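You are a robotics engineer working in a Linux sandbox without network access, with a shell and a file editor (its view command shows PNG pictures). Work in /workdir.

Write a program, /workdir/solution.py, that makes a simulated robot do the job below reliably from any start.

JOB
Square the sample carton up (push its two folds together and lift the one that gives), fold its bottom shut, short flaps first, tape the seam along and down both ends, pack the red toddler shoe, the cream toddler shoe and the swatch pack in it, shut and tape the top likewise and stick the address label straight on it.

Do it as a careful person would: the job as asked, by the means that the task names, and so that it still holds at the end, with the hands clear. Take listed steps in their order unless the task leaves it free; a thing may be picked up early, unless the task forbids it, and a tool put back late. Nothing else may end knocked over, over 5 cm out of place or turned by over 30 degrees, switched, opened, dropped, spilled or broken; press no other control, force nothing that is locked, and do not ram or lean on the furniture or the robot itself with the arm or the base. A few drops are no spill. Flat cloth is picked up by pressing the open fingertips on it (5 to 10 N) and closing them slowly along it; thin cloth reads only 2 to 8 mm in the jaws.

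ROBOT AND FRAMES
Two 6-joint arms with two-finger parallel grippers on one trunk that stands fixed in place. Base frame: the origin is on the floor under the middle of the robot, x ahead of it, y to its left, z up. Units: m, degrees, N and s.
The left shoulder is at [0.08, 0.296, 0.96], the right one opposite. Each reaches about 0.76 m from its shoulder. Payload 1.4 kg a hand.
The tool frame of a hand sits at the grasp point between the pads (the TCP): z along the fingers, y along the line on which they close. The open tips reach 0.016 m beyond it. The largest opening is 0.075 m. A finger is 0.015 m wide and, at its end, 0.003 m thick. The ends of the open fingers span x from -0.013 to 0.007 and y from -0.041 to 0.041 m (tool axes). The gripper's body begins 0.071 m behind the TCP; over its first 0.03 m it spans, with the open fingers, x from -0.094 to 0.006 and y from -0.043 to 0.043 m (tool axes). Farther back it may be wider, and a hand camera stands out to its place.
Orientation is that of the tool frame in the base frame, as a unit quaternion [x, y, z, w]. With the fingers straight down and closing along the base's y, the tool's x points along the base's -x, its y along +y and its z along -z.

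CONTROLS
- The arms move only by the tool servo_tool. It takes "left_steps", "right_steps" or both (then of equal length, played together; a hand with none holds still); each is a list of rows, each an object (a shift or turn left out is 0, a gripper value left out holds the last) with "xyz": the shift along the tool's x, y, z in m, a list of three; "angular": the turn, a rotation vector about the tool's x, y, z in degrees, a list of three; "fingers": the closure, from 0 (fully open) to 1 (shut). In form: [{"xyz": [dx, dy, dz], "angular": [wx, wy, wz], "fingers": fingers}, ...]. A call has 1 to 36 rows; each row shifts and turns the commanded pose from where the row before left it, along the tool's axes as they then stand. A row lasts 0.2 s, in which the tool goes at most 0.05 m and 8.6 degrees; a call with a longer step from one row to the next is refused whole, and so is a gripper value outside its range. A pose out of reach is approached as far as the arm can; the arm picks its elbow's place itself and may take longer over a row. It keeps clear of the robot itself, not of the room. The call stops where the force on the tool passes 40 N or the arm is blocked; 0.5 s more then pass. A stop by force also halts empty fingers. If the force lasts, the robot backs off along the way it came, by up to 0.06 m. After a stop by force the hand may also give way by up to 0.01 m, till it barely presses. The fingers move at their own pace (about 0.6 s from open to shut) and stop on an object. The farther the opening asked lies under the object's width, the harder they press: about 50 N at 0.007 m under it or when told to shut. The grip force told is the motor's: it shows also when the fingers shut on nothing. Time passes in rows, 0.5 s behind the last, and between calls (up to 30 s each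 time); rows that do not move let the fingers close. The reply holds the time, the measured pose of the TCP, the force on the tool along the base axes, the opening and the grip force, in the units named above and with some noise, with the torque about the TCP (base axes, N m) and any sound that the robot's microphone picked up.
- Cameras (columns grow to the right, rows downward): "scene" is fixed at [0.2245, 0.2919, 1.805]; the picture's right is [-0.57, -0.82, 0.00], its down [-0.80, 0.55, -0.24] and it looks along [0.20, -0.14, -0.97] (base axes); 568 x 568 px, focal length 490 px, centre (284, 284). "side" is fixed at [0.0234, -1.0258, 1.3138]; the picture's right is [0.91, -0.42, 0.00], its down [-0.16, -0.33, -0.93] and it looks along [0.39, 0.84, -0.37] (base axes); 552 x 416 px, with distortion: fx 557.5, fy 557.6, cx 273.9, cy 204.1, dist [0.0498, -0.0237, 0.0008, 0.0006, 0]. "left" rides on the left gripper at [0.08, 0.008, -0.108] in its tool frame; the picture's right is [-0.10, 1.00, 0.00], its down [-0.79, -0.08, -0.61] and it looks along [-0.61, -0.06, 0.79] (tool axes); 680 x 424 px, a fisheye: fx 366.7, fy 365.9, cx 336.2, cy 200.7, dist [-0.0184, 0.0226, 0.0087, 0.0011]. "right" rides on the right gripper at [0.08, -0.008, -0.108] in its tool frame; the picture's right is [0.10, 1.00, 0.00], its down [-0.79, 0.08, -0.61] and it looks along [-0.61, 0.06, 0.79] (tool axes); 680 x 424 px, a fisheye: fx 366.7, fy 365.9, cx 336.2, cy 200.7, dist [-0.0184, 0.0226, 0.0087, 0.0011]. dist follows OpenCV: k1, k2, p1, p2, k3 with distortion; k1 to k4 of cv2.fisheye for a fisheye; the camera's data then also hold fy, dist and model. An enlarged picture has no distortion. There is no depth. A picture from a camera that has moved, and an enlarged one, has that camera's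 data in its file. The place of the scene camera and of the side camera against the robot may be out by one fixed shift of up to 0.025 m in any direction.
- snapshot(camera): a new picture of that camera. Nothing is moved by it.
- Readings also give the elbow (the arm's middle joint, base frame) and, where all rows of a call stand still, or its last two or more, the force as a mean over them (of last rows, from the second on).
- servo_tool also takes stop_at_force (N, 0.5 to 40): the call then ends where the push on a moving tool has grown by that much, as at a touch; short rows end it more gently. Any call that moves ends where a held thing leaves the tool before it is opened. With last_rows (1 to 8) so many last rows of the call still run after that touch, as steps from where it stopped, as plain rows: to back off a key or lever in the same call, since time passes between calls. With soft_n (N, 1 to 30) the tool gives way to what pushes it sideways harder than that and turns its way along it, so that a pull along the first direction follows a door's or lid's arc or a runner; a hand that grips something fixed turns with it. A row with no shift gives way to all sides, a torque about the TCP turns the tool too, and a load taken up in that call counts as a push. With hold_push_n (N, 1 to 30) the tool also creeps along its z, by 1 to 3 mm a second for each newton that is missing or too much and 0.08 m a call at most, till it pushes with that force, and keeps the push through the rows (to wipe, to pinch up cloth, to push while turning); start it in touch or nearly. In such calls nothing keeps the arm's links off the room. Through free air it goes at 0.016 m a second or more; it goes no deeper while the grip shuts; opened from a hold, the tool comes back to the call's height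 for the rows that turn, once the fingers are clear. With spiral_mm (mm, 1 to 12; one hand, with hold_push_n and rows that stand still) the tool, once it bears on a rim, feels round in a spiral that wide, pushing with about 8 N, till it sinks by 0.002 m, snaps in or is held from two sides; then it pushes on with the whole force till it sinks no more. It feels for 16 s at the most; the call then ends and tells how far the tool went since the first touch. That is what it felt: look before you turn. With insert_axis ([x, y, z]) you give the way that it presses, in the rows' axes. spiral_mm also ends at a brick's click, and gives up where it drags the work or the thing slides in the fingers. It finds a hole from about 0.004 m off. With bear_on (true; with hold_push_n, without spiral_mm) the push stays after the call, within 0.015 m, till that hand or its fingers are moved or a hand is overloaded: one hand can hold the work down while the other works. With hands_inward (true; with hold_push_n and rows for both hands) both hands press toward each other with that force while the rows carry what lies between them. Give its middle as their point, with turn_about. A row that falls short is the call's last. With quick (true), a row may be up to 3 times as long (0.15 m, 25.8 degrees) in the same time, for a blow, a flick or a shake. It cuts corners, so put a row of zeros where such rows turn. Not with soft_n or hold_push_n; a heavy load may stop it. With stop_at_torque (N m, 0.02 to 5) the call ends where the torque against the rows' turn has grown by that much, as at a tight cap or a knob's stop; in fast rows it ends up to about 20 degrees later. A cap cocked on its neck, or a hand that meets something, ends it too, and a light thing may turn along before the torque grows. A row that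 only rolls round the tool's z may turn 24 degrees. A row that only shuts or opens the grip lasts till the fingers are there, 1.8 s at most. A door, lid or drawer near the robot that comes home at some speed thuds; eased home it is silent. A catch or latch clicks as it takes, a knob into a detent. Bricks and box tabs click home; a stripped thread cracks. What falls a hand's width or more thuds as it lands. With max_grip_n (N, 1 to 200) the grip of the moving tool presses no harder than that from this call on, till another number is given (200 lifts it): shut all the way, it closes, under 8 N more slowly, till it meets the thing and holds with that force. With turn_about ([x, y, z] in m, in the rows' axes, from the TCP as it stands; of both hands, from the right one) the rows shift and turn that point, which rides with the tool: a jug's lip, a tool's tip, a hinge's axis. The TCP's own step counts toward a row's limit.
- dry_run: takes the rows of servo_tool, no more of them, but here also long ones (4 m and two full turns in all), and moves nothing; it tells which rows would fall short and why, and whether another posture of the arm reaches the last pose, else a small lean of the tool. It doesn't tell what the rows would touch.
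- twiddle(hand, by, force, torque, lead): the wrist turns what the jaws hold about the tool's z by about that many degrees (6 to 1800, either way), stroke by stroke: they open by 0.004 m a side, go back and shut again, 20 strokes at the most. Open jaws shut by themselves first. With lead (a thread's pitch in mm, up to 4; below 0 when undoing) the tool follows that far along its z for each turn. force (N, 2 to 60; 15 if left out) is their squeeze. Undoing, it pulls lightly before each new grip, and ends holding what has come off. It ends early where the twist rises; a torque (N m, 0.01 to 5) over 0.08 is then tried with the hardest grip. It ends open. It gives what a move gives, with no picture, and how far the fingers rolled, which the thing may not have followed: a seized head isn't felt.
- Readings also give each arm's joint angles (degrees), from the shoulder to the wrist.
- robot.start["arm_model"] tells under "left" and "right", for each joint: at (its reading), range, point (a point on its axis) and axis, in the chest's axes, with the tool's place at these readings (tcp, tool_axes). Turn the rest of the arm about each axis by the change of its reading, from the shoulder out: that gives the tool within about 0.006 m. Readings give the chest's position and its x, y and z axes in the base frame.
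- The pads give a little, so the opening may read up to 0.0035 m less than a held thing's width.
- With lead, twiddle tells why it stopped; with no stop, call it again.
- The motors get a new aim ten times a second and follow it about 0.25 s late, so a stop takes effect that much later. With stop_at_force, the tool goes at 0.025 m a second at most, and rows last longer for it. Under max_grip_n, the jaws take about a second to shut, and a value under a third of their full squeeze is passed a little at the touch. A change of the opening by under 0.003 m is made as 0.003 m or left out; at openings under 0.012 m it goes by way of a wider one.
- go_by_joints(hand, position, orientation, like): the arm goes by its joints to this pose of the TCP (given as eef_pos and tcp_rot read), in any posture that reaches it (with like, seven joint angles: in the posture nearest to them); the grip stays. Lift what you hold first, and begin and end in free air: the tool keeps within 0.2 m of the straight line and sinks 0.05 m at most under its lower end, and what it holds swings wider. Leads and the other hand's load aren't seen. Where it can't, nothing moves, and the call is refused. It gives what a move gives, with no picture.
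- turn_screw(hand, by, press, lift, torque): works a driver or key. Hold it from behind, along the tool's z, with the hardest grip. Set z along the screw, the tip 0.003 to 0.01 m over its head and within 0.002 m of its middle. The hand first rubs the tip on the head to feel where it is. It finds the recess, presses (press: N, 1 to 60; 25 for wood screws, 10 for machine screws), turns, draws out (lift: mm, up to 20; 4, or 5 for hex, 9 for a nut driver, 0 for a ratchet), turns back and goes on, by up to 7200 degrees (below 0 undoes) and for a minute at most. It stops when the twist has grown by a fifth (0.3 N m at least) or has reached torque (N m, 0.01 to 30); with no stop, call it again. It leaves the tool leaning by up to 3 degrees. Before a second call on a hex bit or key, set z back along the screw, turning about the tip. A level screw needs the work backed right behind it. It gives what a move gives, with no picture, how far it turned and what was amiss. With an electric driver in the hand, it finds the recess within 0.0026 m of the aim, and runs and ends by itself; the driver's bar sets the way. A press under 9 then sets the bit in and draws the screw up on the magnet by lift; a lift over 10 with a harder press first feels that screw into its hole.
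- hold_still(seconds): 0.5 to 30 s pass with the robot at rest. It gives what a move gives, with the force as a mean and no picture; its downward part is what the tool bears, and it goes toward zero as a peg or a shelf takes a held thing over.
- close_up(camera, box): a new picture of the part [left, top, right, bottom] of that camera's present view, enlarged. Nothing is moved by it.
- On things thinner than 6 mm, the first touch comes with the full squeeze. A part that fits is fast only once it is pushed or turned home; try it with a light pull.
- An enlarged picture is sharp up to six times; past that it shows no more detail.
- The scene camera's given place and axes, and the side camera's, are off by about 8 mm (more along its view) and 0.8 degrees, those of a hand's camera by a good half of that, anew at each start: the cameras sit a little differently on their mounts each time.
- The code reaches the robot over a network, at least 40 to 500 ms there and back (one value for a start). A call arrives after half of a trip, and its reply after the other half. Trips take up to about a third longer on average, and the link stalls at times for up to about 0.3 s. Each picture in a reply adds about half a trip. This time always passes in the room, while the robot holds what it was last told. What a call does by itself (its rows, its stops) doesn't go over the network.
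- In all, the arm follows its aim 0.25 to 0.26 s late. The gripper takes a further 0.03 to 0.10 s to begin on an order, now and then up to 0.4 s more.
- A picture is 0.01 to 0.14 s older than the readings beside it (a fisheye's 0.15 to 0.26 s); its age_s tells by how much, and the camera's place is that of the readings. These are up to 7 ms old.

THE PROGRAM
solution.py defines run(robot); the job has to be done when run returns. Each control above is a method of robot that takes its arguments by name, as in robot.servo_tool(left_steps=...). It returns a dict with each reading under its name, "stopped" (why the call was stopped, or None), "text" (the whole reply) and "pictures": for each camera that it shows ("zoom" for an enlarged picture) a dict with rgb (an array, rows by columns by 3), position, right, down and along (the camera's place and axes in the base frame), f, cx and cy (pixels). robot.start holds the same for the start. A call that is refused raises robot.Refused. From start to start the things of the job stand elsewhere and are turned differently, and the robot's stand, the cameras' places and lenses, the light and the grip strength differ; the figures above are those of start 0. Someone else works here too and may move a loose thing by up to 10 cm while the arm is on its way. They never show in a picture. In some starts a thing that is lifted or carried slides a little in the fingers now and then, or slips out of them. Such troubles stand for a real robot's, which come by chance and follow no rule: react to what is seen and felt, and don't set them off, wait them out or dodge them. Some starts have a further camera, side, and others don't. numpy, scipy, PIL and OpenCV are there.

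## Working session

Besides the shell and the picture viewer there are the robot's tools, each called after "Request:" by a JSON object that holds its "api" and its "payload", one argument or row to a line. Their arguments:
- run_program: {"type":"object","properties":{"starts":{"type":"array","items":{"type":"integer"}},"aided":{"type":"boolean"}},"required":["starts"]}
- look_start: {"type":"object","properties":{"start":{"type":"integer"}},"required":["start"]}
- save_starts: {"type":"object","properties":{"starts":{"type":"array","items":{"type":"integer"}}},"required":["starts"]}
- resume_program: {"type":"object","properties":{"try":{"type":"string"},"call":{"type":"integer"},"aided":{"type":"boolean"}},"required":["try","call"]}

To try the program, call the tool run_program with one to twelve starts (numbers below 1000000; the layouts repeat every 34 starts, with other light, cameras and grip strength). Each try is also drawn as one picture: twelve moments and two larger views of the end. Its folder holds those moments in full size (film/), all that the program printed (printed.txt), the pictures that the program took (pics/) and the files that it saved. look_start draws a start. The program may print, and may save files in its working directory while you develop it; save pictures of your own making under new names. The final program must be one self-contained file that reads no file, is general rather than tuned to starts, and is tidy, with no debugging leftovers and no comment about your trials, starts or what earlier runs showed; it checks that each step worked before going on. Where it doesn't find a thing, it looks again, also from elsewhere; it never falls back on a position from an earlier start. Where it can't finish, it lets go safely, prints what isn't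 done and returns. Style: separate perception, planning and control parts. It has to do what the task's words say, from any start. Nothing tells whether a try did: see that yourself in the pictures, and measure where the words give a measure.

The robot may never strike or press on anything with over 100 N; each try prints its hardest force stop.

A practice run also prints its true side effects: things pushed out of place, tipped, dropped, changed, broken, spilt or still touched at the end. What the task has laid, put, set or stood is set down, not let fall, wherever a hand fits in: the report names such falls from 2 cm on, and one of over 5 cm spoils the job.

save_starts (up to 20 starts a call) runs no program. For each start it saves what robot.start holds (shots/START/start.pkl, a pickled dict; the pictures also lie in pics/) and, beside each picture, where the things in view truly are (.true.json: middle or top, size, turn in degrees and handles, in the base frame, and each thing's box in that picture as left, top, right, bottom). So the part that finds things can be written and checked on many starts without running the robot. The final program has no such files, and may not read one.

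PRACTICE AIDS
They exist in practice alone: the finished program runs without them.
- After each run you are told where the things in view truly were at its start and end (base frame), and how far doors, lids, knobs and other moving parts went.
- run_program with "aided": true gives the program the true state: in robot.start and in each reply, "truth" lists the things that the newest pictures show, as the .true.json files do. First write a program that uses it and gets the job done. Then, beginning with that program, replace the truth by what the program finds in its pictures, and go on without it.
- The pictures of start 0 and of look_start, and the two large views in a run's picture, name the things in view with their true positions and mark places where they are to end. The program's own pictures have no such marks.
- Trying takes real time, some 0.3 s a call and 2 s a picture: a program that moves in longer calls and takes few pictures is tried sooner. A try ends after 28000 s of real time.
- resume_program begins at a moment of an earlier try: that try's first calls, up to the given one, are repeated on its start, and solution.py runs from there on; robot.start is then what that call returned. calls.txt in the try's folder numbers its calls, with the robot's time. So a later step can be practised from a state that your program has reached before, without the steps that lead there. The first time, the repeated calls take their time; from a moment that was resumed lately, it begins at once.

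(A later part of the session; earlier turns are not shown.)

```bash
cd /workdir && cat src/a_geometry.py
```

```text
"""Erects, packs, tapes and labels the sample carton with two soft arms.

Parts: GEOMETRY (frames, arm and work models), PERCEPTION (what the pictures show),
PLANNING (hand paths and their rating), CONTROL (driving the arms) and JOB (the steps and their checks).
Lengths are in m, angles in degrees, forces in N.
"""
import copy
import itertools
import math
import re
from contextlib import suppress
from dataclasses import dataclass, field, replace
from functools import partial

import cv2
import numpy as np
from scipy.ndimage import map_coordinates
from scipy.optimize import least_squares
from scipy.spatial.transform import Rotation

# ======================================================================================================
# GEOMETRY
# ======================================================================================================

ZERO = np.zeros(3)
EYE = np.eye(3)
AHEAD, LEFTWARD, UP = EYE
TABLE = 0.74


class Trouble(Exception):
    """A step did not work out."""


def unit(vector):
    vector = np.asarray(vector, float)
    return vector / np.linalg.norm(vector)


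def cos_sin(degrees):
    return math.cos(math.radians(degrees)), math.sin(math.radians(degrees))


def wrap(degrees, period=360):
    return (degrees + period / 2) % period - period / 2


def heading_of(vector):
    return math.degrees(math.atan2(vector[1], vector[0]))


def at_height(point, z):
    return np.array([point[0], point[1], z])


def turn(axis, degrees):
    """Rotation matrix about an axis, or a stack of them for an array of angles."""
    x, y, z = unit(axis)
    cross = np.array([[0, -z, y], [z, 0, -x], [-y, x, 0]])
    angle = np.radians(degrees)[..., None, None]
    return EYE + np.sin(angle) * cross + (1 - np.cos(angle)) * (cross @ cross)


def yaw(degrees):
    c, s = cos_sin(degrees)
    return np.array([[c, -s, 0], [s, c, 0], [0, 0, 1]])


def rotvec(matrix):
    return np.degrees(Rotation.from_matrix(matrix).as_rotvec())


def from_rotvec(degrees):
    return Rotation.from_rotvec(np.radians(degrees)).as_matrix()


def angle_between(first, second):
    return math.degrees(math.acos(np.clip((np.sum(first * second) - 1) / 2, -1, 1)))


def slerp(first, second, share):
    return first @ from_rotvec(rotvec(first.T @ second) * share)


def tool_axes(z, x=None, y=None):
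    """Tool orientation with the fingers along z and its x or y axis as near as can be to the one given."""
    z = unit(z)
    x = unit(np.cross(y, z)) if x is None else unit(x - z * np.dot(x, z))
    return np.column_stack([x, np.cross(z, x), z])


@dataclass
class Box:
    centre: np.ndarray
    axes: np.ndarray
    half: tuple

    def distance(self, points):
        """Signed distance of points from the box."""
        beyond = np.abs((points - self.centre) @ self.axes) - self.half
        return np.linalg.norm(beyond.clip(0), axis=-1) + beyond.max(-1).clip(None, 0)

    def corners(self):
        signs = np.array(list(itertools.product((-1, 1), repeat=3)))
        return self.centre + (signs * self.half) @ self.axes.T


# --- The arms ---

SIDE = {'left': 1, 'right': -1}
JOINT_LOW = np.array([-148, -88, 2, -88, 2, -118.0])
JOINT_HIGH = np.array([173, 118, 175, 88, 178, 118.0])
SHOULDER_OFFSET, UPPER_ARM, FOREARM, FOREARM_CRANK, WRIST_LINK = 0.02, 0.264, 0.25224, 13.76, 0.0739
WRIST_TO_TCP = np.array([0.0441, 0, 0.1664])
TIPS = np.array([0, 0, 0.016])
FULL_OPENING = 0.075


def arm_base(hand):
    return np.array([0.06, 0.3 * SIDE[hand], 0.96])


def forward(hand, joints):
    """TCP, tool axes, elbow and end of the forearm for one or many sets of joint angles."""
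    side = SIDE[hand]
    q = np.moveaxis(np.asarray(joints, float), -1, 0)
    swing = turn(UP, -side * q[0])
    out = swing[..., 0]

    def link(pitch):
        pitch = np.radians(pitch)[..., None]
        return out * np.sin(pitch) + UP * np.cos(pitch)

    elbow = arm_base(hand) + out * SHOULDER_OFFSET + UPPER_ARM * link(q[1])
    forearm_end = elbow + FOREARM * link(q[1] + q[2] - FOREARM_CRANK)
    pitch = q[1] + q[2] + q[3]
    axes = swing @ turn(LEFTWARD, pitch) @ turn(AHEAD, side * (90 - q[4])) @ turn(UP, -side * q[5])
    return forearm_end + WRIST_LINK * link(pitch) + axes @ WRIST_TO_TCP, axes, elbow, forearm_end


def inverse(hand, tcp, axes):
    """Joint angles for one or many tool poses, and how many degrees they keep from the arm's limits."""
    side = SIDE[hand]
    wrist = tcp - axes @ WRIST_TO_TCP - arm_base(hand)
    swing = np.degrees(np.arctan2(wrist[..., 1], wrist[..., 0]))
    local = turn(UP, -swing) @ axes
    x, z = local[..., 0], local[..., 2]
    pitch = (np.arctan2(z[..., 0], z[..., 2]) + np.pi / 4) % (2 * np.pi) - np.pi / 4
    unrolled = np.stack([np.cos(pitch), 0 * pitch, -np.sin(pitch)], -1)
    roll = np.arctan2((x * np.cross(z, unrolled)).sum(-1), (x * unrolled).sum(-1))
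    out = np.hypot(wrist[..., 0], wrist[..., 1]) - SHOULDER_OFFSET - WRIST_LINK * np.sin(pitch)
    rise = wrist[..., 2] - WRIST_LINK * np.cos(pitch)
    reach = np.hypot(out, rise)
    bend = np.arccos(np.clip((reach ** 2 - UPPER_ARM ** 2 - FOREARM ** 2) / (2 * UPPER_ARM * FOREARM), -1, 0.998))
    shoulder = np.arctan2(out, rise) - np.arctan2(FOREARM * np.sin(bend), UPPER_ARM + FOREARM * np.cos(bend))
    elbow = bend + math.radians(FOREARM_CRANK)
    sideways = np.pi / 2 + side * np.arcsin(np.clip(z[..., 1], -1, 1))
    joints = np.degrees(np.stack([0 * roll, shoulder, elbow, pitch - shoulder - elbow, sideways, -side * roll], -1))
    joints[..., 0] = -side * swing
    slack = np.minimum(joints - JOINT_LOW, JOINT_HIGH - joints).min(-1)
    return joints, np.minimum(slack, (UPPER_ARM + FOREARM - 0.003 - reach) * 800)


def jacobian(hand, joints):
    """Motion of the tool (m and rad, base axes) for each radian of each joint."""
    tcp, axes, _, _ = forward(hand, joints + np.vstack([np.zeros(6), np.eye(6) * 0.01]))
    return np.vstack([(tcp[1:] - tcp[0]).T, np.radians(rotvec(axes[1:] @ axes[0].T)).T]) / math.radians(0.01)


@dataclass(frozen=True)
class Aim:
    """Brings the tool's point `at` to `point`, pushing there and bearing a weight that acts at `weight_at`."""
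    point: np.ndarray
    axes: np.ndarray
    opening: float = 0.0
    push: np.ndarray = field(default_factory=ZERO.copy)
    at: np.ndarray = field(default_factory=TIPS.copy)
    weight: float = 0.0
    weight_at: np.ndarray = field(default_factory=ZERO.copy)

    @property
    def tcp(self):
        return self.point - self.axes @ self.at

    def shifted(self, by, **changes):
        return replace(self, point=self.point + by, **changes)

    def carried(self, old, new):
        """The same aim at work that has gone from one place to another."""
        turned = yaw(new.heading - old.heading)
        return replace(self, point=at_height(new.centre + turned @ (self.point - old.centre), self.point[2]),
                       axes=turned @ self.axes, push=turned @ self.push)

    def toward(self, goal, share):
        start = self.tcp + self.axes @ goal.at
        return replace(goal, point=start + (goal.point - start) * share, axes=slerp(self.axes, goal.axes, share),
                       push=self.push + (goal.push - self.push) * share,
                       weight=self.weight + (goal.weight - self.weight) * share)


# --- The carton ---

LENGTH, WIDTH, HEIGHT, FLAP, BOARD = 0.24, 0.17, 0.101, 0.0855, 0.0036
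OPEN, SPRUNG, SHUT = (0, 0, 0), (90, 50, 50), (90, 90, 90)


@dataclass(frozen=True)
class Placed:
    """Something that stands on the table; `along` is its long side."""
    centre: np.ndarray
    heading: float

    @property
    def axes(self):
        return yaw(self.heading)

    @property
    def along(self):
        return self.axes[:, 0]

    @property
    def across(self):
        return self.axes[:, 1]

    def spot(self, along, across, z):
        return at_height(self.centre + self.along * along + self.across * across, z)

    def moved(self, dx, dy, turned=0):
        return replace(self, centre=self.centre + (dx, dy, 0), heading=self.heading + turned)

    def block(self, along, across, low, high):
        """The box that spans these ranges in the thing's own axes, with heights over the table."""
        return Box(self.spot(sum(along) / 2, sum(across) / 2, TABLE + (low + high) / 2), self.axes,
                   ((along[1] - along[0]) / 2, (across[1] - across[0]) / 2, (high - low) / 2))


class FlatCarton(Placed):
    """The carton before it is squared up; `along` runs from the fold that stays down to the one that gives."""
    HALF = (LENGTH + WIDTH) / 2

    def boxes(self):
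        panels = []
        for size, along, height, slope, deep in ((LENGTH, -WIDTH, 0.002, 0, 0.137), (WIDTH, LENGTH, 0.005, 2, 0.133),
                                                 (WIDTH, -LENGTH, 0.009, 2, 0.133), (LENGTH, WIDTH, 0.012, 0, 0.137)):
            centre, axes = self.spot(along / 2, 0, TABLE + height), self.axes @ turn(LEFTWARD, -slope)
            panels += [Box(centre, axes, (size / 2, deep - FLAP, BOARD / 2)), Box(centre, axes, (size / 2 - 0.003, deep, BOARD / 2))]
        return panels


@dataclass(frozen=True)
class Carton(Placed):
    """The squared carton; `along` runs from the left hand's end to the right hand's.

    `upper` and `lower` hold the angles of the (short, near, far) flaps; while the carton lies, `upper` is its near end.
    """
    upper: tuple = OPEN
    lower: tuple = OPEN
    lying: bool = False
    shear: float = 0.0

    @property
    def middle(self):
        if self.lying:
            return at_height(self.centre, TABLE + WIDTH / 2 * cos_sin(self.shear)[0] + BOARD)
        return at_height(self.centre, TABLE + HEIGHT / 2 + (FLAP if self.lower == OPEN else BOARD / 2))

    @property
    def balance_point(self):
        """The empty carton's centre of weight, which lies toward its open end."""
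        return self.middle + (-self.across if self.lying else UP) * 0.013 * ((self.upper == OPEN) - (self.lower == OPEN))

    @property
    def rim(self):
        """Height of the upper long flaps' creases."""
        return self.middle[2] + HEIGHT / 2

    @property
    def top(self):
        return self.rim + BOARD / 2

    def tipped(self):
        """The carton after a quarter turn in which its near side goes up."""
        if self.lying:
            return replace(self, lying=False)
        return replace(self, lying=True, upper=self.lower, lower=self.upper, shear=0.0)

    def flattened(self):
        """The lying carton as it would be if it fell flat."""
        return FlatCarton(self.spot(WIDTH / 2 * (1 + cos_sin(self.shear)[1]), 0, TABLE), self.heading)

    def on_flap(self, outward, angle, radius, gap=0.0):
        """A point over an upper flap, given the way that its wall faces, and the direction that folds the flap."""
        short = abs(outward @ self.along) > 0.5
        c, s = cos_sin(angle)
        crease = at_height(self.centre + outward * (LENGTH if short else WIDTH) / 2, self.rim - BOARD * short)
        folding = -UP * s - outward * c
        return crease + (UP * c - outward * s) * radius - folding * gap, folding

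    def hollow(self):
        """The room between the walls and the open flaps."""
        return self.block((-LENGTH / 2, LENGTH / 2), (-WIDTH / 2, WIDTH / 2), 0, self.rim + FLAP - TABLE)

    def surround(self):
        """Thick walls round the hollow, which no part of a hand can straddle."""
        hollow = self.hollow()
        return [replace(hollow, centre=hollow.centre + sign * way) for sign in (1, -1) for way in (self.along * LENGTH, self.across * WIDTH)]

    def boxes(self):
        side, tube = (UP, -self.across) if self.lying else (self.across, UP)
        side = turn(tube, self.shear) @ side
        panels = []
        for kind, run, size, offset in ((0, side, WIDTH, self.along * (LENGTH + BOARD) / 2),
                                        (1, self.along, LENGTH, side * (WIDTH + BOARD) / 2)):
            crease = HEIGHT / 2 - BOARD * (1 - kind)
            for sign in (1, -1):
                wall = self.middle + sign * offset
                inward = np.cross(tube, run) * (sign if kind == 0 else -sign)
                panels.append(Box(wall, np.column_stack([run, tube, inward]), (size / 2, crease, BOARD / 2)))
                for end, angles in ((tube, self.upper), (-tube, self.lower)):
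                    c, s = cos_sin(angles[kind * (1 + (sign > 0))])
                    out = end * c + inward * s
                    panels.append(Box(wall + end * crease + out * FLAP / 2, np.column_stack([run, out, inward * c - end * s]),
                                      (size / 2 - 0.003, FLAP / 2, BOARD / 2)))
        return panels


# --- The other things ---

@dataclass(frozen=True)
class Gun(Placed):
    """The tape gun, head first. It is canted from its proper side about its length, and its head is pitched up.

    RESTS holds the cant and pitch in which it can come to rest; the points below are taken from its middle.
    """
    cant: float = 0.0
    pitch: float = 0.0
    RESTS = ((0, 0), (180, 0), (90, 7), (270, 22))
    GRIPPED, SQUEEZE = (0.015, 0.047), 200
    HANDLE, ROLL, ROLLER = np.array([[-0.0868, -0.0175, 0], [0.036, 0.007, 0], [0.141, -0.050, 0]])
    ROLL_RADIUS, ROLLER_RADIUS, HALF_WIDTH = 0.0555, 0.012, 0.029
    WEIGHT, WEIGHT_AT = 5.4, np.array([0.02, 0, 0])

    @property
    def frame(self):
        return self.axes @ turn(LEFTWARD, -self.pitch) @ turn(AHEAD, self.cant)

    def point(self, of):
        """Where a point of it lies while its roll rests on the table."""
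        c, s = cos_sin(self.cant)
        roll_height = self.HALF_WIDTH * abs(c) + self.ROLL_RADIUS * abs(s)
        return at_height(self.centre, TABLE + roll_height - self.frame[2] @ self.ROLL) + np.asarray(of) @ self.frame.T

    def part(self, middle, half):
        return [Box(self.point(middle), self.frame, half)]

    def wheel(self, middle, radius, half_width):
        centre, frame = self.point(middle), self.frame
        return [Box(centre, frame @ yaw(angle), (radius, 0.41 * radius, half_width)) for angle in (0, 45, 90, 135)]

    def handle(self):
        return self.part(self.HANDLE, (0.0615, 0.0095, 0.014))

    def plate(self):
        """The side plate that joins handle, roll and roller."""
        pieces = ((0.004, -0.006, 0.052, 0.028), (0.069, -0.02, 0.013, 0.024), (0.1, -0.034, 0.02, 0.014), (0.13, -0.047, 0.012, 0.007))
        return [box for x, y, *half in pieces for box in self.part((x, y, 0.001 - self.HALF_WIDTH), (*half, 0.001))]

    def boxes(self):
        head = self.part((0.117, -0.0315, 0), (0.037, 0.0315, self.HALF_WIDTH))
        return self.handle() + self.wheel(self.ROLL, self.ROLL_RADIUS, self.HALF_WIDTH) + head

    def is_like(self, other):
        return (self.cant == other.cant and np.linalg.norm((self.centre - other.centre)[:2]) < 0.028
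                and abs(wrap(self.heading - other.heading)) < 15)


class Shoe(Placed):
    """`along` points to the toe, off whose dome the jaws would slide; GRIPS is where they hold (least, liked, most)."""
    SIZE, GRIPPED, SQUEEZE, GRIPS = (0.141, 0.05, 0.045), (0.026, 0.048), 25, (-0.024, -0.012, -0.003)

    def boxes(self):
        length, width, height = self.SIZE
        return [self.block((-length / 2, length / 2), (-width / 2, width / 2), 0, height)]


class Swatch(Shoe):
    SIZE, GRIPPED, GRIPS = (0.075, 0.046, 0.025), (0.034, 0.056), (-0.018, 0, 0.018)


class Label(Placed):
    """The label; `along` points to the end that stands out of its feeder."""
    HALF, GRIPPED, SQUEEZE = (0.057, 0.038), (-0.001, 0.002), 200
    FEEDER_HEIGHT = 0.075

    def sheet(self):
        return [Box(self.centre, self.axes, (*self.HALF, 0.0002))]

    def boxes(self):
        return self.sheet() + [self.block((-0.086, 0.034), (-0.06, 0.06), 0, self.FEEDER_HEIGHT)]
```

```bash
cd /workdir && grep -n "^def \|^class \|^[A-Z_, ]* = " src/c_planning.py && sed -n '/^class Hold/,$p' src/c_planning.py
```

```text
8:FINGER_BALLS = np.array([(x, side * y, z, radius) for x, y, z, radius in (
11:HAND_BALLS = np.array([(x, y, -0.087, 0.016) for x in (-0.08, -0.044, -0.008) for y in (-0.029, 0.029)]
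13:LINK_RADII = (0.038, 0.048, 0.042, 0.04, 0.044, 0.075, 0.05, 0.05, 0.045, 0.042, 0.042)
14:NO_BALLS = np.zeros((0, 4))
15:TRUNK = Box(np.array([0, 0, 0.66]), EYE, (0.165, 0.435, 0.205))
16:MAST = Box(np.array([-0.06, 0, 1.3]), EYE, (0.056, 0.056, 0.5))
17:ROUND_TRUNK = replace(TRUNK, half=(0.185, 0.45, 0.225))
18:SHOULDERS = np.array([(0.08, 0.3 * side, z, 0.064) for side in (1, -1) for z in (0.88, 0.92, 0.96)])
19:UNSEEN_THINGS = Box(np.array([0.55, 0, TABLE]), EYE, (0.35, 0.7, 0.08))
20:JOINT_MARGIN, CLEARANCE = 7, 0.014
21:FINGERS_DOWN = np.array([[0, -1, 0], [-1, 0, 0], [0, 0, -1.0]])
24:def arm_balls(hand, joints, opening, load=NO_BALLS):
39:def balls_at(hand, aims):
44:def gap_to_boxes(balls, boxes):
48:def gap_between(first, second):
53:def gap_to_robot_and_table(balls):
60:class Bench:
85:class Stroke:
130:def tune(build, place, bench, movable=False, but=(), **ranges):
153:def cheapest(strokes):
157:def best_place(plan, carton, bench):
173:def find_route(hand, start, goal, opening, load, boxes, other):
209:def aim_of(hand, joints, like):
214:def aside(hand, swing):
219:def hand_axes(place, hand, pitch=0.0, lean=0.0, roll=0.0):
225:def both(aim, *keys, hands=tuple(SIDE)):
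229:def of_hand(hand, left, right):
235:def line_of_sight(distance):
239:def plan_peek(spot, bench, work):
250:def plan_sight(flat, bench, pitch, lean, roll):
267:def plan_drag(flat, bench, goal):
288:def plan_square(flat, bench, movable=False):
352:def plan_stand(carton, bench, goal):
387:def plan_tip(carton, bench, goal, movable=False):
416:def plan_shift(carton, bench, goal):
452:def turning_spot(liked, bench):
465:OUTER_CORNER = np.array([0.005, 0, 0.016])
466:LONG_FLAP_FORCES = ((0, 0), (3, 3), (8, 5.5), (15, 8), (30, 8.5), (45, 8), (60, 7), (75, 6.5), (90, 7))
467:LONG_FLAP_POSTURES = {'left_pitch': (10, 30, 40), 'right_pitch': (0, 12, 30), 'left_lean': (30, 42, 50), 'right_lean': (25, 42, 50)}
470:def plan_bend(carton, bench):
488:def plan_short_flaps(carton, bench, bend, backing=None, movable=False):
511:def long_flap_aim(carton, hand, pitch, lean, along, angle, force, gap=0.006, radius=0.065):
520:def plan_long_flaps(carton, bench, movable=False):
536:def second_flap_stroke(carton, left_pitch, right_pitch, left_lean, right_lean):
560:def plan_second_flap(carton, bench, movable=False):
564:def astride_aim(carton, hand, lean, along, angle, press=0.0, hold=0.0, gap=0.0, back=0.0):
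579:def plan_straddle(carton, bench, movable=False):
610:class Hold:
638:GUN_GRIP = np.array([-0.056, Gun.HANDLE[1], -0.002])
639:GUN_BALLS = [(*Gun.ROLL, 0.06), (*Gun.ROLLER + (0, 0, 0.016), 0.014), (*Gun.ROLLER - (0, 0, 0.016), 0.014),
641:SEAM_SWAY, LEG_SWAY = 0.002, -0.005
644:def gun_aim(tilt, point, axes, of=ZERO, borne=1.0, **more):
649:def gun_phases(gun, tilt):
656:def plan_carry_gun(carton, bench, home, rolled, movable):
687:def plan_fetch_gun(carton, bench, home, movable=False):
697:def tape_phases(carton, tilt, top_angle, leg_angle, lean, along):
729:def plan_tape(carton, bench, movable=False):
743:def plan_pack(carton, bench, name, spot, heelward, movable=False):
780:PINCH = np.array([-0.003, 0, 0.012])
783:def plan_label(carton, bench, bite, movable=False):
class Hold:
    """Where the middle and the axes of a held thing lie in the tool's frame."""
    middle: np.ndarray
    axes: np.ndarray

    @staticmethod
    def at(point, tilt, lean=0, roll=0):
        """The hold of a tool that grips this point of the thing from above, its fingers tilted toward the thing's x and leant about it."""
        tool = turn(AHEAD, lean) @ turn(LEFTWARD, -tilt) @ yaw(roll) @ np.diag([-1.0, 1, -1])
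        return Hold(-tool.T @ point, tool.T)

    @property
    def grip(self):
        """The point of the thing that lies between the pads."""
        return -self.middle @ self.axes

    def bearing(self, thing, share):
        return {'weight': thing.WEIGHT * share, 'weight_at': self.middle + self.axes @ thing.WEIGHT_AT}

    def balls(self, balls):
        balls = np.array(balls, float)
        return np.column_stack([self.middle + balls[:, :3] @ self.axes.T, balls[:, 3]])

    def aim(self, point, axes, of=ZERO, **more):
        """The aim that brings the thing's point `of` there and gives the thing these axes."""
        return Aim(point, axes @ self.axes.T, at=self.middle + self.axes @ of, **more)


GUN_GRIP = np.array([-0.056, Gun.HANDLE[1], -0.002])
GUN_BALLS = [(*Gun.ROLL, 0.06), (*Gun.ROLLER + (0, 0, 0.016), 0.014), (*Gun.ROLLER - (0, 0, 0.016), 0.014),
             (0.105, -0.025, 0, 0.032), (-0.14, Gun.HANDLE[1], 0, 0.02), (-0.1, Gun.HANDLE[1], 0, 0.02)]
SEAM_SWAY, LEG_SWAY = 0.002, -0.005


def gun_aim(tilt, point, axes, of=ZERO, borne=1.0, **more):
    hold = Hold.at(GUN_GRIP, tilt)
    return hold.aim(point, axes, of, **hold.bearing(Gun, borne), **more)


def gun_phases(gun, tilt):
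    def aim(up, borne=0.0, opening=0.055):
        return gun_aim(tilt, gun.point(ZERO) + UP * up, gun.axes, borne=borne, opening=opening)

    return {'reach': {'left': [aim(0.1), aim(0.05)]}, 'grasp': {'left': [aim(0)]}, 'lift': {'left': [aim(0.014, 1, 0), aim(0.07, 1, 0)]}}


def plan_carry_gun(carton, bench, home, rolled, movable):
    """The gun is taken by its handle, rolled by so much and set down as near to its home as the arm allows."""
    gun = bench.things['gun']
    deeper = replace(bench, depth=max(bench.depth, bench.beyond_edge(edge_points(gun.handle())).max() + 0.03))

    def build(carton, flip, grip, short, tilt, lean, goal_x, goal_y, goal_turn):
        after = replace(home.moved(goal_x, goal_y, goal_turn), cant=gun.cant + rolled, pitch=0 if rolled else gun.pitch)
        hold = Hold.at((grip, Gun.HANDLE[1], 0) + turn(AHEAD, lean - gun.cant) @ UP * short, tilt, lean - gun.cant, flip)

        def aim(gun, up, borne=0.0, opening=0.0, back=0.0):
            held = hold.aim(gun.point(hold.grip) + UP * up, gun.frame, hold.grip, opening=opening, **hold.bearing(Gun, borne))
            return held.shifted(-held.axes[:, 2] * back)

        phases = {'reach': [aim(gun, 0.03, 0, 0.06, 0.09), aim(gun, 0.006, 0, 0.06, 0.05)],
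                  'grasp': [aim(gun, 0, 0, 0.06)],
                  'lift': [aim(gun, 0.016, 1, back=3 * short), aim(gun, 0.07, 1, back=3 * short)],
                  'over': [aim(after, 0.07, 1)],
                  'lay': [aim(after, 0.01, 1), aim(after, 0)],
                  'go': [aim(after, 0, 0, 0.06), aim(after, 0.004, 0, 0.06, 0.05), aim(after, 0.03, 0, 0.06, 0.09)]}
        lowest, outline = balls_at('left', phases['grasp'] + phases['go'][:1]), edge_points(after.boxes(), 2)
        closing = balls_at('left', [aim(gun, 0, 0, opening) for opening in (0.06, 0.04, 0.025)])
        gaps = [*(lowest[..., 2].min(-1) - TABLE + 0.012), *(gap_to_boxes(closing, gun.boxes()[1:] + gun.plate()) + 0.006 * (not gun.cant)),
                min(box.distance(outline).min() for box in bench.boxes('gun') + carton.boxes()), bench.beyond_edge(after.centre) - 0.08]
        return Stroke({name: {'left': path} for name, path in phases.items()}, carton.boxes(), 0, load=hold.balls(GUN_BALLS),
                      gaps=gaps, result=after)

    return cheapest(tune(partial(build, flip=flip), carton, deeper, movable, ['gun'], grip=(-0.105, -0.08 if gun.cant else -0.066, -0.056),
                         short=(0, 0, 0.022 if gun.pitch else 0.01), tilt=(-50, 20, 60), lean=(-70, 0, 70, 3),
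                         goal_x=(-0.15, 0, 0.1), goal_y=(-0.1, 0, 0.15), goal_turn=(-150, 0, 150, 2)) for flip in (0, 180))


def plan_fetch_gun(carton, bench, home, movable=False):
    """A fallen gun is brought home. If the arm has room, it is rolled so far that it topples onto the next rest toward its proper side."""
    gun = bench.things['gun']
    plain = plan_carry_gun(carton, bench, home, 0, movable)
    if not gun.cant:
        return plain
    rolling = plan_carry_gun(carton, bench, home, {90: -62, 180: 86, 270: 62}[gun.cant], movable)
    return rolling if rolling.sound or plain.result.is_like(gun) else plain


def tape_phases(carton, tilt, top_angle, leg_angle, lean, along):
    """The right hand holds the flaps down; the roller runs from past the seam's middle to the left end and down the wall."""
    out = -carton.along

    def holder(up, opening, force, against=0):
        return Aim(carton.spot(along, 0, carton.top + up), hand_axes(carton, 'right', 0, lean, 90), opening, out * against - UP * force)

    def roller(run, up, angle, push=ZERO):
        c, s = cos_sin(angle)
        head, side = -UP * c - out * s, UP * s - out * c
        point = carton.spot(-run, SEAM_SWAY if run < LENGTH / 2 else LEG_SWAY, carton.top + up)
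        return gun_aim(tilt, point, np.column_stack([head, side, np.cross(head, side)]), Gun.ROLLER, push=push)

    radius = Gun.ROLLER_RADIUS
    wall = LENGTH / 2 + BOARD + radius
    return {'come': {'right': [holder(0.09, FULL_OPENING, 0), holder(0.055, FULL_OPENING, 0)]},
            'hold': {'right': [holder(0.03, FULL_OPENING, 0), holder(0.015, 0.064, 7), holder(0.002, 0.056, 15)]},
            'over': {'left': [roller(0.03, 0.07, top_angle + 4), roller(-0.02, 0.035, top_angle)]},
            'press': {'left': [roller(-0.02, radius, top_angle), roller(-0.02, radius, top_angle, -UP * 10)]},
            'seam': {'left': [roller(0.045, radius, top_angle, -UP * 10)]},
            'end': {'left': [roller(0.119, radius, top_angle, -UP * 10)]},
            'round': {'left': [roller(0.119, radius + 0.002, top_angle), roller(wall + 0.024, radius + 0.002, leg_angle),
                               roller(wall + 0.024, -0.003, leg_angle)]},
            'lean': {'left': [roller(wall, -0.003, leg_angle, -out * force) for force in (0, 8)],
                     'right': [holder(0.002, 0.056, 15), holder(0.002, 0.056, 17, 5)]},
            'leg': {'left': [roller(wall, -depth, leg_angle, -out * 8) for depth in (0.016, 0.03, 0.044, 0.057)]},
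            'ease': {'left': [roller(wall, -0.057, leg_angle)], 'right': [holder(0.002, 0.056, 15)]},
            'cut': {'left': [roller(wall + 0.02, -0.057, leg_angle), roller(0.26, -0.04, leg_angle + 6)]},
            'go': {'left': [roller(0.25, 0.03, leg_angle + 8)]},
            'release': {'right': [holder(0.002, 0.056, 0), holder(0.05, 0.056, 0)]}}


def plan_tape(carton, bench, movable=False):
    """Its result is the fingers' tilt on the gun, and the maker of the taping phases for any tilt."""
    def build(carton, tilt, **values):
        maker = partial(tape_phases, carton, **values)
        *taping, release = maker(tilt).items()
        phases = dict([*taping, *gun_phases(bench.things['gun'], tilt).items(), release])
        return Stroke(phases, replace(carton, upper=SHUT).boxes(), load=Hold.at(GUN_GRIP, tilt).balls(GUN_BALLS), result=(tilt, maker))

    return tune(build, carton, bench, movable, ['gun'], tilt=(18, 21, 38, 2), top_angle=(42, 62, 76), leg_angle=(45, 62, 76),
                lean=(20, 38, 48), along=(0.07, 0.085, 0.1))


# --- Packing ---

def plan_pack(carton, bench, name, spot, heelward, movable=False):
    """Takes a thing by its sides and sets it down lengthwise in the carton, at spot = (along, across).
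    If the hand has to be more upright in there than at the grip, one end lands first and the thing swivels in the jaws."""
    def build(carton, flip, tilt, inner_tilt, lean, grip, level, inset):
        thing = bench.things[name].moved(0, 0, flip)
        length, _, height = thing.SIZE
        hold = Hold.at(np.array([grip * cos_sin(flip)[0], 0, max(0.004, 0.021 - height / 2)]), tilt)
        middle = at_height(thing.centre, TABLE + height / 2 + 0.03 * abs(cos_sin(lean)[1]))
        taken = hold.aim(middle, thing.axes @ turn(AHEAD, lean), opening=FULL_OPENING)
        upward = unit(UP - taken.axes[:, 2])

        def inside(up, opening=0.0):
            along = np.interp(up, (0.008, 0.03, 0.06, 0.125, 0.155), spot[0] - np.array([0, 0.004, inset, inset, 0.035]))
            across = spot[1] * np.interp(up, (0.06, 0.12), (1, 0.3))
            axes = carton.axes @ turn(LEFTWARD, tilt - inner_tilt - np.interp(up, (0.14, 0.2), (0, level)))
            return hold.aim(carton.spot(along, across, TABLE + 2 * BOARD + height / 2 + up), axes, opening=opening)

        clear = 0.205 + length / 2 * abs(cos_sin(tilt - inner_tilt - level)[1])
        phases = {'reach': [taken.shifted(upward * 0.1), taken.shifted(upward * 0.06)],
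                  'grasp': [taken.shifted(upward * 0.025), taken],
                  'lift': [taken.shifted(UP * 0.02, opening=0), taken.shifted(upward * 0.1, opening=0)],
                  'over': [inside(clear)],
                  'lower': [inside(up) for up in (0.155, 0.125, 0.095, 0.06, 0.03, 0.008)],
                  'set': [inside(0)],
                  'go': [inside(up, thing.GRIPPED[1] + 0.003) for up in (0.005, 0.03, 0.06, 0.125, 0.155, 0.2)]}
        load = hold.balls([(x, 0, 0, height / 2 + 0.008) for x in np.linspace(-1, 1, 4) * (length / 2 - 0.015)])
        outside, within = np.split(balls_at('left', sum(phases.values(), []))[:, len(FINGER_BALLS):], [6])
        return Stroke({phase: {'left': path} for phase, path in phases.items()}, load=load, result=hold,
                      gaps=[*gap_to_boxes(outside, [carton.hollow()]), *gap_to_boxes(within, carton.surround()) + 0.006])

    return cheapest(tune(partial(build, flip=flip), carton, bench, movable, [name], tilt=(0, 14, 42, 2), inner_tilt=(3, 20, 32),
                         lean=(-22, 0, 22, 3), grip=np.subtract(bench.things[name].GRIPS, heelward), level=(0, 0, 25),
                         inset=(0.004, 0.022, 0.024)) for flip in (0, 180))


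# --- The label ---

PINCH = np.array([-0.003, 0, 0.012])


def plan_label(carton, bench, bite, movable=False):
    """The right hand pinches `bite` of the label's free end and lays it along the near flap; the left one pins and presses it."""
    label = bench.things['label']

    def build(carton, flip, skew, dip, last_dip, along, pitch, lean):
        laid = Label(carton.spot(along, -0.04, carton.top + 0.002), carton.heading)

        def pinch(label, dip, back, up, opening=0.0, force=0):
            c, s = cos_sin(dip)
            way = yaw(skew) @ -label.along
            point = label.spot(label.HALF[0] - bite + 0.006 * abs(cos_sin(skew)[1]), 0.026 * cos_sin(skew)[1], label.centre[2] + up) - way * back
            return Aim(point, tool_axes(way * c - UP * s, y=UP * flip), opening, -UP * force, PINCH)

        def press(along, up, force=0, opening=0.0):
            axes = hand_axes(carton, 'left', 0 if opening else pitch, lean, 90)
            return Aim(laid.spot(along, 0, laid.centre[2] + up), axes, opening, -UP * force, OUTER_CORNER)

        phases = {'reach': {'right': [pinch(label, dip, 0.028, 0.05, 0.03), pinch(label, dip, 0.03, 0, 0.03)]},
                  'grasp': {'right': [pinch(label, dip, 0, 0, 0.03)]},
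                  'lift': {'right': [pinch(label, dip, 0, up).shifted(label.along * out)
                                     for up, out in ((0.015, 0.01), (0.04, 0.025), (0.11, 0.02))]},
                  'over': {'right': [pinch(laid, dip, 0, 0.1)]},
                  'lay': {'right': [pinch(laid, dip, 0, 0.08), pinch(laid, dip, 0, 0.045),
                                    pinch(laid, last_dip, 0, 0.025), pinch(laid, last_dip, 0, 0.008)]},
                  'touch': {'right': [pinch(laid, last_dip, 0, 0.003, force=2)]},
                  'near': {'left': [press(-0.01, 0.06), press(-0.005, 0.025)]},
                  'pin': {'left': [press(-0.005, 0), press(-0.005, 0, 6)]},
                  'go': {'right': [pinch(laid, last_dip, back, up, 0.011) for back, up in ((0, 0.008), (0.035, 0.008), (0.09, 0.05))]},
                  'dab': {'left': [press(-0.005, 0), press(-0.005, 0.015)]
                          + [press(along, up, force, 0.04) for along in (-0.022, -0.045, 0, 0.022, 0.045)
                             for up, force in ((0.015, 0), (0, 0), (0, 8), (0, 8), (0, 0), (0.015, 0))]}}
        work = replace(carton, upper=SHUT).boxes() + label.boxes()[1:]
        return Stroke(phases, work, 6, result=laid)

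    return cheapest(tune(partial(build, flip=flip), carton, bench, movable, ['label'], skew=skews, dip=(8, 15, 42, 2), last_dip=(20, 30, 42),
                         along=(-0.01, 0, 0.045), pitch=(0, 10, 30), lean=(15, 35, 45))
                    for flip, skews in ((1, (-90, 0, 40)), (1, (-100, -70, -30)), (-1, (-40, 60, 100))))
```

```bash
cd /workdir && cat dev/h.py && echo ------- && cat dev/x_roll.py && echo ------ && cat an/ends.py && echo ----- && cat an/looks.py && ls an runs 2>/dev/null | head -100
```

```text
# ---------------- dev harness ----------------
import sys as _sys, pickle as _pk, time as _time, traceback as _tb, os as _os
np.set_printoptions(precision=3, suppress=True, linewidth=200)
_logf = None
_print = print
def _p(*a):
    _print(*a, file=_logf, flush=True)
def _print2(*a):
    _p('!!', *a); _print(*a)
class _Rec:
    def __init__(s, robot, calls):
        s._r = robot; s.Refused = robot.Refused; s._f = open('log.pkl', 'wb'); s.calls = calls; s.start = robot.start; s.T = {}; s.fresh = set(); s.npic = 0; s.time = 0
        s._note(robot.start); _pk.dump(('start', {'call': calls}, s._code(robot.start)), s._f)
    def _note(s, r):
        s.time = r.get('time', s.time); s.fresh = set()
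        for t in r.get('truth') or []:
            n = t['name']
            if n == 'toddler shoe': n = 'red shoe' if t['size'][2] < 0.0445 else 'cream shoe'
            n = n.replace('sample carton ', ''); s.T[n] = t; s.fresh.add(n)
    @staticmethod
    def _code(r): return {**r, 'pictures': {k: {**p, 'rgb': cv2.imencode('.png', np.asarray(p['rgb'], np.uint8))[1]} for k, p in r.get('pictures', {}).items()}}
    def __getattr__(s, name):
        def call(**kw):
            r = getattr(s._r, name)(**kw); s.calls += 1; s._note(r); _pk.dump((name, kw, s._code(r)), s._f); s._f.flush()
            if r.get('pictures'): _p('   pic', s.calls, name, kw['camera'])
            return r
        return call
def _true_carton(T, fresh):
    th = [abs(o - T[k]['now']) for k, o in (('right wall', 0), ('left wall', 0), ('back wall', 180)) if k in fresh]
    def fit(t):
        c, s = cos_sin(t); u = np.array([c, 0, s]); n = np.array([-s, 0, c]); A = []; B = []
        mid = {'front': np.zeros(3), 'left': np.array([-.12, 0, .0018]) + .085 * u + .0018 * n, 'right': np.array([.12, 0, .0018]) + .085 * u - .0018 * n, 'back': .17 * u + [0, 0, .0036]}
        for k, m in mid.items():
            if k + ' wall' in fresh: A.append(m); B.append(T[k + ' wall']['centre'])
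            for e, sg in (('bottom', -1), ('top', 1)):
                if f'{k} {e} flap' in fresh: A.append(m + LEFTWARD * sg * (.0505 if k in ('front', 'back') else .0468)); B.append(T[f'{k} {e} flap']['pivot'])
        if len(A) < 3 or np.linalg.svd(np.array(A) - np.mean(A, 0))[1][1] < .02: return None
        A = np.array(A); B = np.array(B); R, e = Rotation.align_vectors(B - B.mean(0), A - A.mean(0)); R = R.as_matrix()
        return e, B.mean(0) + R @ (.085 * u + [0, 0, .0018] - A.mean(0)), R, t
    return fit(th[0] if th else 90)
def _mm(v): return '[' + ' '.join('%d' % round(x * 1000) for x in v) + ']'
def _state(r):
    c = _true_carton(r.T, r.fresh); g = lambda k: '%d' % r.T[k]['now'] if k in r.fresh else '-'
    return ('c%s h%d t%d w%d ' % (_mm(c[1]), heading_of(c[2][:, 0]), math.degrees(math.asin(np.clip(c[2][2, 1], -1, 1))), c[3]) if c else '') + ' '.join(e[0] + ':' + ','.join(g(f'{k} {e} flap') for k in ('left', 'right', 'front', 'back')) for e in ('bottom', 'top'))
_TRUE = {'gun': ('red tape gun', Gun, 0, 360), 'label': ('address label', Label, -90, 360), 'red shoe': ('red shoe', Shoe, 0, 180), 'cream shoe': ('cream shoe', Shoe, 0, 180), 'swatch pack': ('swatch pack', Swatch, 0, 180)}
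def _held(r, job):
    k = job.held and _TRUE[job.held.name][0]
    if k not in r.fresh: return ''
    tcp, R = job.arms.pose(job.held.hand); t = r.T[k]
    return 'H%s' % _mm((t['centre'] - tcp) @ R) + (' y%d t%d' % (t['yaw'], t['tilt']) if job.held.name != 'gun' else '')
def _hook(r, job):
    G = globals(); move = Arms.move
    def move2(self, paths, *a, **k):
        f = _sys._getframe(1); tag = []
        while f and len(tag) < 3:
            if isinstance(f.f_locals.get('self'), Job) or f.f_code.co_name == 'settle': tag.append(f.f_code.co_name)
            ph = f.f_locals.get('phases') or getattr(f.f_locals.get('stroke'), 'phases', None)
            if isinstance(ph, dict):
                tag += [n.upper() for n, p in ph.items() if p is paths or n == f.f_locals.get('name')]; break
            f = f.f_back
        try: move(self, paths, *a, **k)
        finally:
            _p('%3d %4ds %-24s' % (r.calls, r.time, '.'.join(tag)), ' '.join('%s%s%s' % (h[0], _mm(self.lag(h)), 'f%d' % np.linalg.norm(self.aim[h].push) if self.aim[h].push.any() else '') for h in paths), _state(r), _held(r, job), ' '.join(w for w in self.heard.replace(',', ' ').split() if w.isalpha()))
    Arms.move = move2
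    grip = Arms.grip
    def grip2(self, hand, opening, *a):
        if SHOTS and not opening: r.snapshot(camera=hand)
        if SHOTS and opening and job.held: r.snapshot(camera=hand)
        grip(self, hand, opening, *a); tcp, R = self.pose(hand)
        n = min((n for n in r.T if n in [v[0] for v in _TRUE.values()]), key=lambda n: np.linalg.norm(tcp - r.T[n]['centre']), default=None)
        _p('%3d grip %s %.3f -> %.4f' % (r.calls, hand, opening, self.opening(hand)), n and (n, n in r.fresh, 'in tool', _mm((r.T[n]['centre'] - tcp) @ R), 'at', _mm(r.T[n]['centre']), r.T[n]['yaw'], r.T[n]['tilt']))
    Arms.grip = grip2
    def diff(tag, f, t, per):
        bad = f is None or t is not None and (np.linalg.norm((f.centre - t.centre)[:2]) > .014 or abs(wrap(f.heading - t.heading, per)) > 8)
        _p('   SEE', tag, 'NONE' if f is None else '%s %.1f' % (_mm(f.centre[:2]), f.heading), 'err %s %.1f' % (_mm((f.centre - t.centre)[:2]), wrap(f.heading - t.heading, per)) if f and t else '', 'shear %.0f' % f.shear if getattr(f, 'shear', 0) else '', 'BAD' * bool(bad and f))
        return bad
    li = Look.__init__; seef = open('see.pkl', 'wb')
    def li2(self, view, white, balls=()): li(self, view, white, balls); self.args = white, balls, r.calls
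    Look.__init__ = li2
    def rec(name, look, args, f, t):
        d = lambda o: o and (type(o).__name__, vars(o))
        _pk.dump((name, look.view.origin, look.view.axes, *look.args, [d(a) for a in args], d(f), d(t)), seef); seef.flush()
    def finder(name, fn):
        def find(look):
            f = fn(look); k, C, o, per = _TRUE[name]; t = C(np.array(r.T[k]['centre']), r.T[k]['yaw'] + o) if k in r.T else None
            rec(name, look, (), f, t)
            if name == 'gun' and (f and f.cant or k in r.fresh and r.T[k]['tilt']): _p('   CANT', f and f.cant, 'true', k in r.fresh and (r.T[k]['tilt'], r.T[k]['centre'], r.T[k]['yaw'], r.T[k]['handles'][0][2]))
            if t and not f and not (look.view.shows(look.view.project(t.centre)) and look.at(look.hidden, [t.centre])[0] < .5): return f
            return t if diff(name, f, t, per) and HELP and t else f
        return find
    for n in FINDERS: FINDERS[n] = finder(n, FINDERS[n])
    fc = G['find_carton']
    def fc2(look, e, *a, **k):
        t0 = _time.process_time(); f = fc(look, e, *a, **k); c = _true_carton(r.T, r.fresh)
        a = (e, *a); e = f or e; t = c and replace(e, centre=c[1], heading=e.heading + wrap(heading_of(c[2][:, 0]) - e.heading, 180))
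        rec('carton', look, a, f, t); free = look.hidden[look.view.silhouette(e.boxes())].mean() < .05
        return t if diff('carton %.1fs' % (_time.process_time() - t0), f, t, 180) and HELP and t and (f or free) else f
    G['find_carton'] = fc2
    fl = G['find_label_over_carton']; ib = G['is_background']
    def fl2(look, e):
        f = fl(look, e); k = r.T['address label']; t = Label(np.array(k['centre']), k['yaw'] - 90); rec('label over', look, (e,), f, t)
        diff('label over %s z%d t%d' % (_mm((t.centre - job.carton.centre) @ job.carton.axes)[:-4], (t.centre - e.centre)[2] * 1000, k['tilt']), f, t, 180); return f
    G['find_label_over_carton'] = fl2
    def ib2(views):
        a, b = (cv2.getRectSubPix(v.rgb, (15, 9), v.project(p).tolist()).mean((0, 1)) + 4 for v, p in views); _p('   BG', views[0][0].project(views[0][1]).round(), (b / a).round(2)); return ib(views)
    G['is_background'] = ib2
    take = Job.lift
    def take2(self, *a):
        take(self, *a)
        if SHOTS: r.snapshot(camera=self.held.hand)
    Job.lift = take2
    ready = Job.ready
    def ready2(self, plan):
        s = ready(self, plan); _p('   PLAN strain %.2f' % s.strain); return s
    Job.ready = ready2
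    fr = G['find_route']
    def fr2(*a):
        t0 = _time.process_time(); w = fr(*a)
        if w[1] > .002: _p('   ROUTE', a[0], 'fails by %.3f %.1fs' % (w[1], _time.process_time() - t0))
        return w
    G['find_route'] = fr2
    solve = Calibration.solve
    def solve2(self):
        a = solve(self); c = _true_carton(r.T, r.fresh); _p('   CAL %.2f' % a, _mm(self.scene_error[0]), {h: (o.round(1), _mm(s)) for h, (o, s) in self.arm_error.items()}, c and _mm((self.flat.centre - c[1])[:2])); return a
    Calibration.solve = solve2
_CLASSES = {n: c for n, c in list(globals().items()) if isinstance(c, type) and c.__module__ == __name__}
def _blank_job():
    G = globals(); A, E = Arms, Eyes; G['Arms'] = G['Eyes'] = lambda r: None
    j = Job(None); G['Arms'], G['Eyes'] = A, E; return j
def run(robot):
    global _logf
    _logf = open('trace.txt', 'w'); r = _Rec(robot, int(RES[1]) if RES else 0); first = 0
    class P(_pk.Pickler):
        def persistent_id(s, o): return 'robot' if o is r else o.__name__ if isinstance(o, type) and _CLASSES.get(o.__name__) is o else None
    class U(_pk.Unpickler):
        def persistent_load(s, i): return r if i == 'robot' else _CLASSES[i]
    if RES: first, job, r.T = U(open(f'/workdir/runs/{RES[0]}/ck{RES[1]}.pkl', 'rb')).load()
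    else: job = Job(r)
    for k in ('carton', 'station'):
        c = getattr(job, k)
        if isinstance(c, Carton) and len(c.upper) == 2: setattr(job, k, replace(c, upper=c.upper + c.upper[1:], lower=c.lower + c.lower[1:]))
    for k, v in vars(Job(r) if not RES else _blank_job()).items(): vars(job).setdefault(k, v)
    globals()['TRIES'] = TRIES if RETRY else 1; globals()['print'] = _print2; _hook(r, job); t0 = _time.time()
    for i, (name, step) in list(enumerate(job.steps()))[first:STOP]:
        job.arms.reading = {k: v for k, v in job.arms.reading.items() if k != 'pictures'}; job.eyes.scene.rgb = job.eyes.scene.rgb[..., :0]
        P(open(f'ck{r.calls}.pkl', 'wb')).dump((i, job, r.T)); _p(f'=== {i} {name} (call {r.calls}, real {_time.time() - t0:.0f}s)')
        try: step()
        except Exception as e:
            _p(_tb.format_exc()[-900:] if not isinstance(e, Trouble) else 'TROUBLE %s' % e); print('FAILED', i, name, repr(e)[:200]); r.snapshot(camera='scene'); return
    print('done', r.time)
-------

_work = Arms.work
def _work2(self, paths, *a, **k):
    f = _sys._getframe(1); ph = (f.f_back.f_locals.get('phases') or f.f_back.f_back.f_locals.get('phases')) if f.f_code.co_name == 'roll' else None
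    src = f.f_locals.get('paths') if ph else None
    if ph and src is ph['press']:
        for c in _CAMS: self.robot.snapshot(camera=c)
    _work(self, paths, *a, **k)
    if ph and (src is ph['press'] or src is ph['seam'] or src is ph['lean']):
        for c in _CAMS: self.robot.snapshot(camera=c)
Arms.work = _work2
_CAMS = ('left', 'right', 'scene')
------
"""per strip: true run of the roller at END, lag on the leg, true leg depths and rips"""
from pl import *
import re,glob,pickle
H={}; exec(open('../dev/h.py').read().split('def _true_carton')[1].split('def _mm')[0].join(['def _true_carton','']),M.__dict__,H)
def one(d):
    L=load(d[8:]); c0=L[0][1]['call']; T={};C=[];c=None
    for e in L:
        t=names(e[2].get('truth')); T.update(t); c=H['_true_carton'](T,set(t)) or c; C.append(c)
    S=[]
    for l in open(d+'/trace.txt'):
        if '!!' in l and S: S[-1]['msg']=S[-1].get('msg') or l[17:45].strip()
        if '===' in l and S: S[-1].setdefault('msg','-')
        if not re.search(r'roll\.|s lay_strip +l',l): continue
        i=int(l.split()[0])
        if not S or i>S[-1]['calls'][-1][0]+2: S.append({'run':d[9:11]+':'+d[17:],'calls':[]})
        g=names(L[i-c0][2].get('truth')).get('red tape gun'); c=C[i-c0]; h=wrap(heading_of(c[2][:,0])+90,180)-90
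        lag=np.array(list(map(int,re.search(r' l\[(.*?)\]',l)[1].split())))@yaw(h)*[-1,1,1]; p=None; a=0
        if g:
            a=90-(math.degrees(math.asin(min(1,np.diff(g['foot_top_z'])[0]/.3315)))-22.15); cs=cos_sin(a)
            r=g['centre']+yaw(g['yaw'])@[.141*cs[1]-.05*cs[0],0,-.141*cs[0]-.05*cs[1]]
            p=((r-c[1])@yaw(h)*[-1,1,1]-[0,0,.0523])*1000
        S[-1]['calls'].append((i,lag,p,a,l.count(' rip'),'snap' in l))
    return S
if __name__=='__main__':
    from multiprocessing import Pool
    R=sum(Pool(2).map(one,[d for r in sys.argv[1:] for d in sorted(glob.glob('../runs/%s_start*'%r))]),[]); pickle.dump(R,open('ends.pkl','wb'))
    last=None
    for s in R:
        c=s['calls']
        if len(c)<3 or c[1][2] is None: continue
        if s['run']!=last: print('\n'+s['run'],end=' '); last=s['run']
        e=c[2][2] if c[2][2] is not None else [0,0,0]
        print('| e%d'%(e[0] if len(c)>3 else c[1][2][0]+74),end=' ')
        if len(c)>7 and c[-1][2] is not None and c[4][2] is not None: print('w%d z%d..%d r%d'%(c[6][1][0],c[4][2][2],c[-1][2][2],sum(x[4] for x in c[4:])),end=' ')
        else: print('X',end=' ')
        if s.get('msg','-')!='-': print(s['msg'][4:24],end=' ')
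-----
"""all recorded looks of a finder"""
from cal import *
def sees(run):
    f=open(f'/workdir/runs/{run}/see.pkl','rb'); out=[]
    while 1:
        try: out.append(pickle.load(f))
        except Exception: return out
def looks(run,name):
    L=None
    for s in sees(run):
        if s[0]!=name: continue
        L=L or load(run); base=L[0][1].get('call',0) if isinstance(L,list) else 0
        try: r=L[s[5]]
        except Exception: continue
        p=r[2]['pictures']
        if 'zoom' in p: yield s,Look(V(p['zoom']).placed(s[1],s[2]),s[3],s[4])
an:
_last.py
_last2.py
am.py
c1.py
c2.py
c3.py
c4.py
c5.py
c6.py
c7.py
cal.py
cal2.py
cal3.py
cal4.py
cf.py
ck.py
cs.py
drift.py
drops.sh
ed.py
ends.pkl
ends.py
fake.py
fetch.py
fl.py
ge.py
gr.py
gt.py
gt2.py
guns.pkl
l2.py
lab.py
lay.py
layouts.json
legs.py
lint.py
log.py
looks.py
mkgun.py
mklay.py
mkshoe.py
ov.py
p1.py
p2.py
p3.py
p4.py
p5.py
p6.py
pl.py
pp.py
q1.py
q2.py
q3.py
q4.py
q5.py
q6.py
s1.py
s2.py
s3.py
s4.py
s5.py
s6.py
see.py
shoe.npy
show.py
slips.py
sq.py
stops.py
strips.npy
strips.py
th.py
things.pkl
views.pkl
why.py

runs:
003_start4
004_start4
005_start5
006_start5
007_start12
007_start5
007_start8
008_start5
009_start5
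010_start5
011_start5
012_start5
013_start5
014_start5
015_start5
016_start5
017_start5
018_start39
018_start5
018_start73
019_start5
020_start5
021_start5
```

```bash
cd /workdir && cat an/pp.py && ls runs/067_start122/pics | tail -12 && python3 an/pp.py 3 400 067_start122:582,584,586 && ls runs/067_start121/pics | grep png | awk -F_ '$1>570 && $1<620' | tr '\n' ' ' && sed -n '520,540p' runs/067_start121/calls.txt | cut -c1-220; cat runs/067_start121/printed.txt
```

```text
"""pp.py cols size RUN_startS:n,n  -> sheet of an unaided run's pictures"""
import sys,glob,cv2,numpy as np
ims=[]; w=int(sys.argv[2]); cols=int(sys.argv[1])
for a in sys.argv[3:]:
    r,ns=a.split(':')
    for n in ns.split(','):
        im=cv2.imread(glob.glob(f'/workdir/runs/{r}/pics/{int(n):03d}_*.png')[0]); im=cv2.resize(im,(w,w),interpolation=cv2.INTER_AREA)
        cv2.putText(im,r[9:]+':'+n,(4,16),0,.5,(0,255,255),1); ims.append(im)
ims+=[ims[0]*0]*(-len(ims)%cols); cv2.imwrite('/workdir/pics/a.png',np.vstack([np.hstack(ims[i:i+cols]) for i in range(0,len(ims),cols)]))
563_zoom.json
563_zoom.png
567_zoom.json
567_zoom.png
569_zoom.json
569_zoom.png
582_zoom.json
582_zoom.png
584_zoom.json
584_zoom.png
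586_zoom.json
586_zoom.png
575_zoom.png 579_zoom.png 581_zoom.png 596_zoom.png 598_zoom.png 600_zoom.png 601_zoom.png 602_zoom.png 603_zoom.png 604_zoom.png 605_zoom.png 606_zoom.png 607_zoom.png 608_zoom.png 610_zoom.png 611_zoom.png 612_zoom.png 613_zoom.png 614_zoom.png 615_zoom.png 616_zoom.png 617_zoom.png 618_zoom.png 520 1339.6 s servo_tool
521 1340.8 s servo_tool
522 1341.9 s servo_tool
523 1342.0 s close_up
524 1344.0 s servo_tool
525 1344.0 s close_up
526 1345.6 s servo_tool
527 1353.4 s servo_tool
528 1357.2 s servo_tool
529 1358.6 s servo_tool
530 1359.8 s servo_tool
531 1360.9 s servo_tool
532 1363.3 s servo_tool
533 1364.3 s servo_tool
534 1369.1 s servo_tool
535 1376.8 s servo_tool
536 1381.6 s servo_tool
537 1385.0 s servo_tool
538 1392.0 s servo_tool
539 1392.1 s close_up
540 1395.3 s servo_tool
Trying again: stopped in row 7 (right hand): the arm was blocked; the commanded pose is now the measured one.
Trying again: stopped in row 21 (left hand): the force on the tool passed its limit at 40 N (the readings are from after the stop); the commanded pose is now the measured one.
Trying again: the label is nowhere to be seen.
Trying again: the label is nowhere to be seen.
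Trying again: the label is nowhere to be seen.
Trying again: the label is nowhere to be seen.
Stopped: the label is nowhere to be seen. Not done: stick the label on.
```

```bash
cd /workdir && python3 an/pp.py 3 400 067_start122:582,584,586 067_start121:579,581,596
```

```text
(no output)
```

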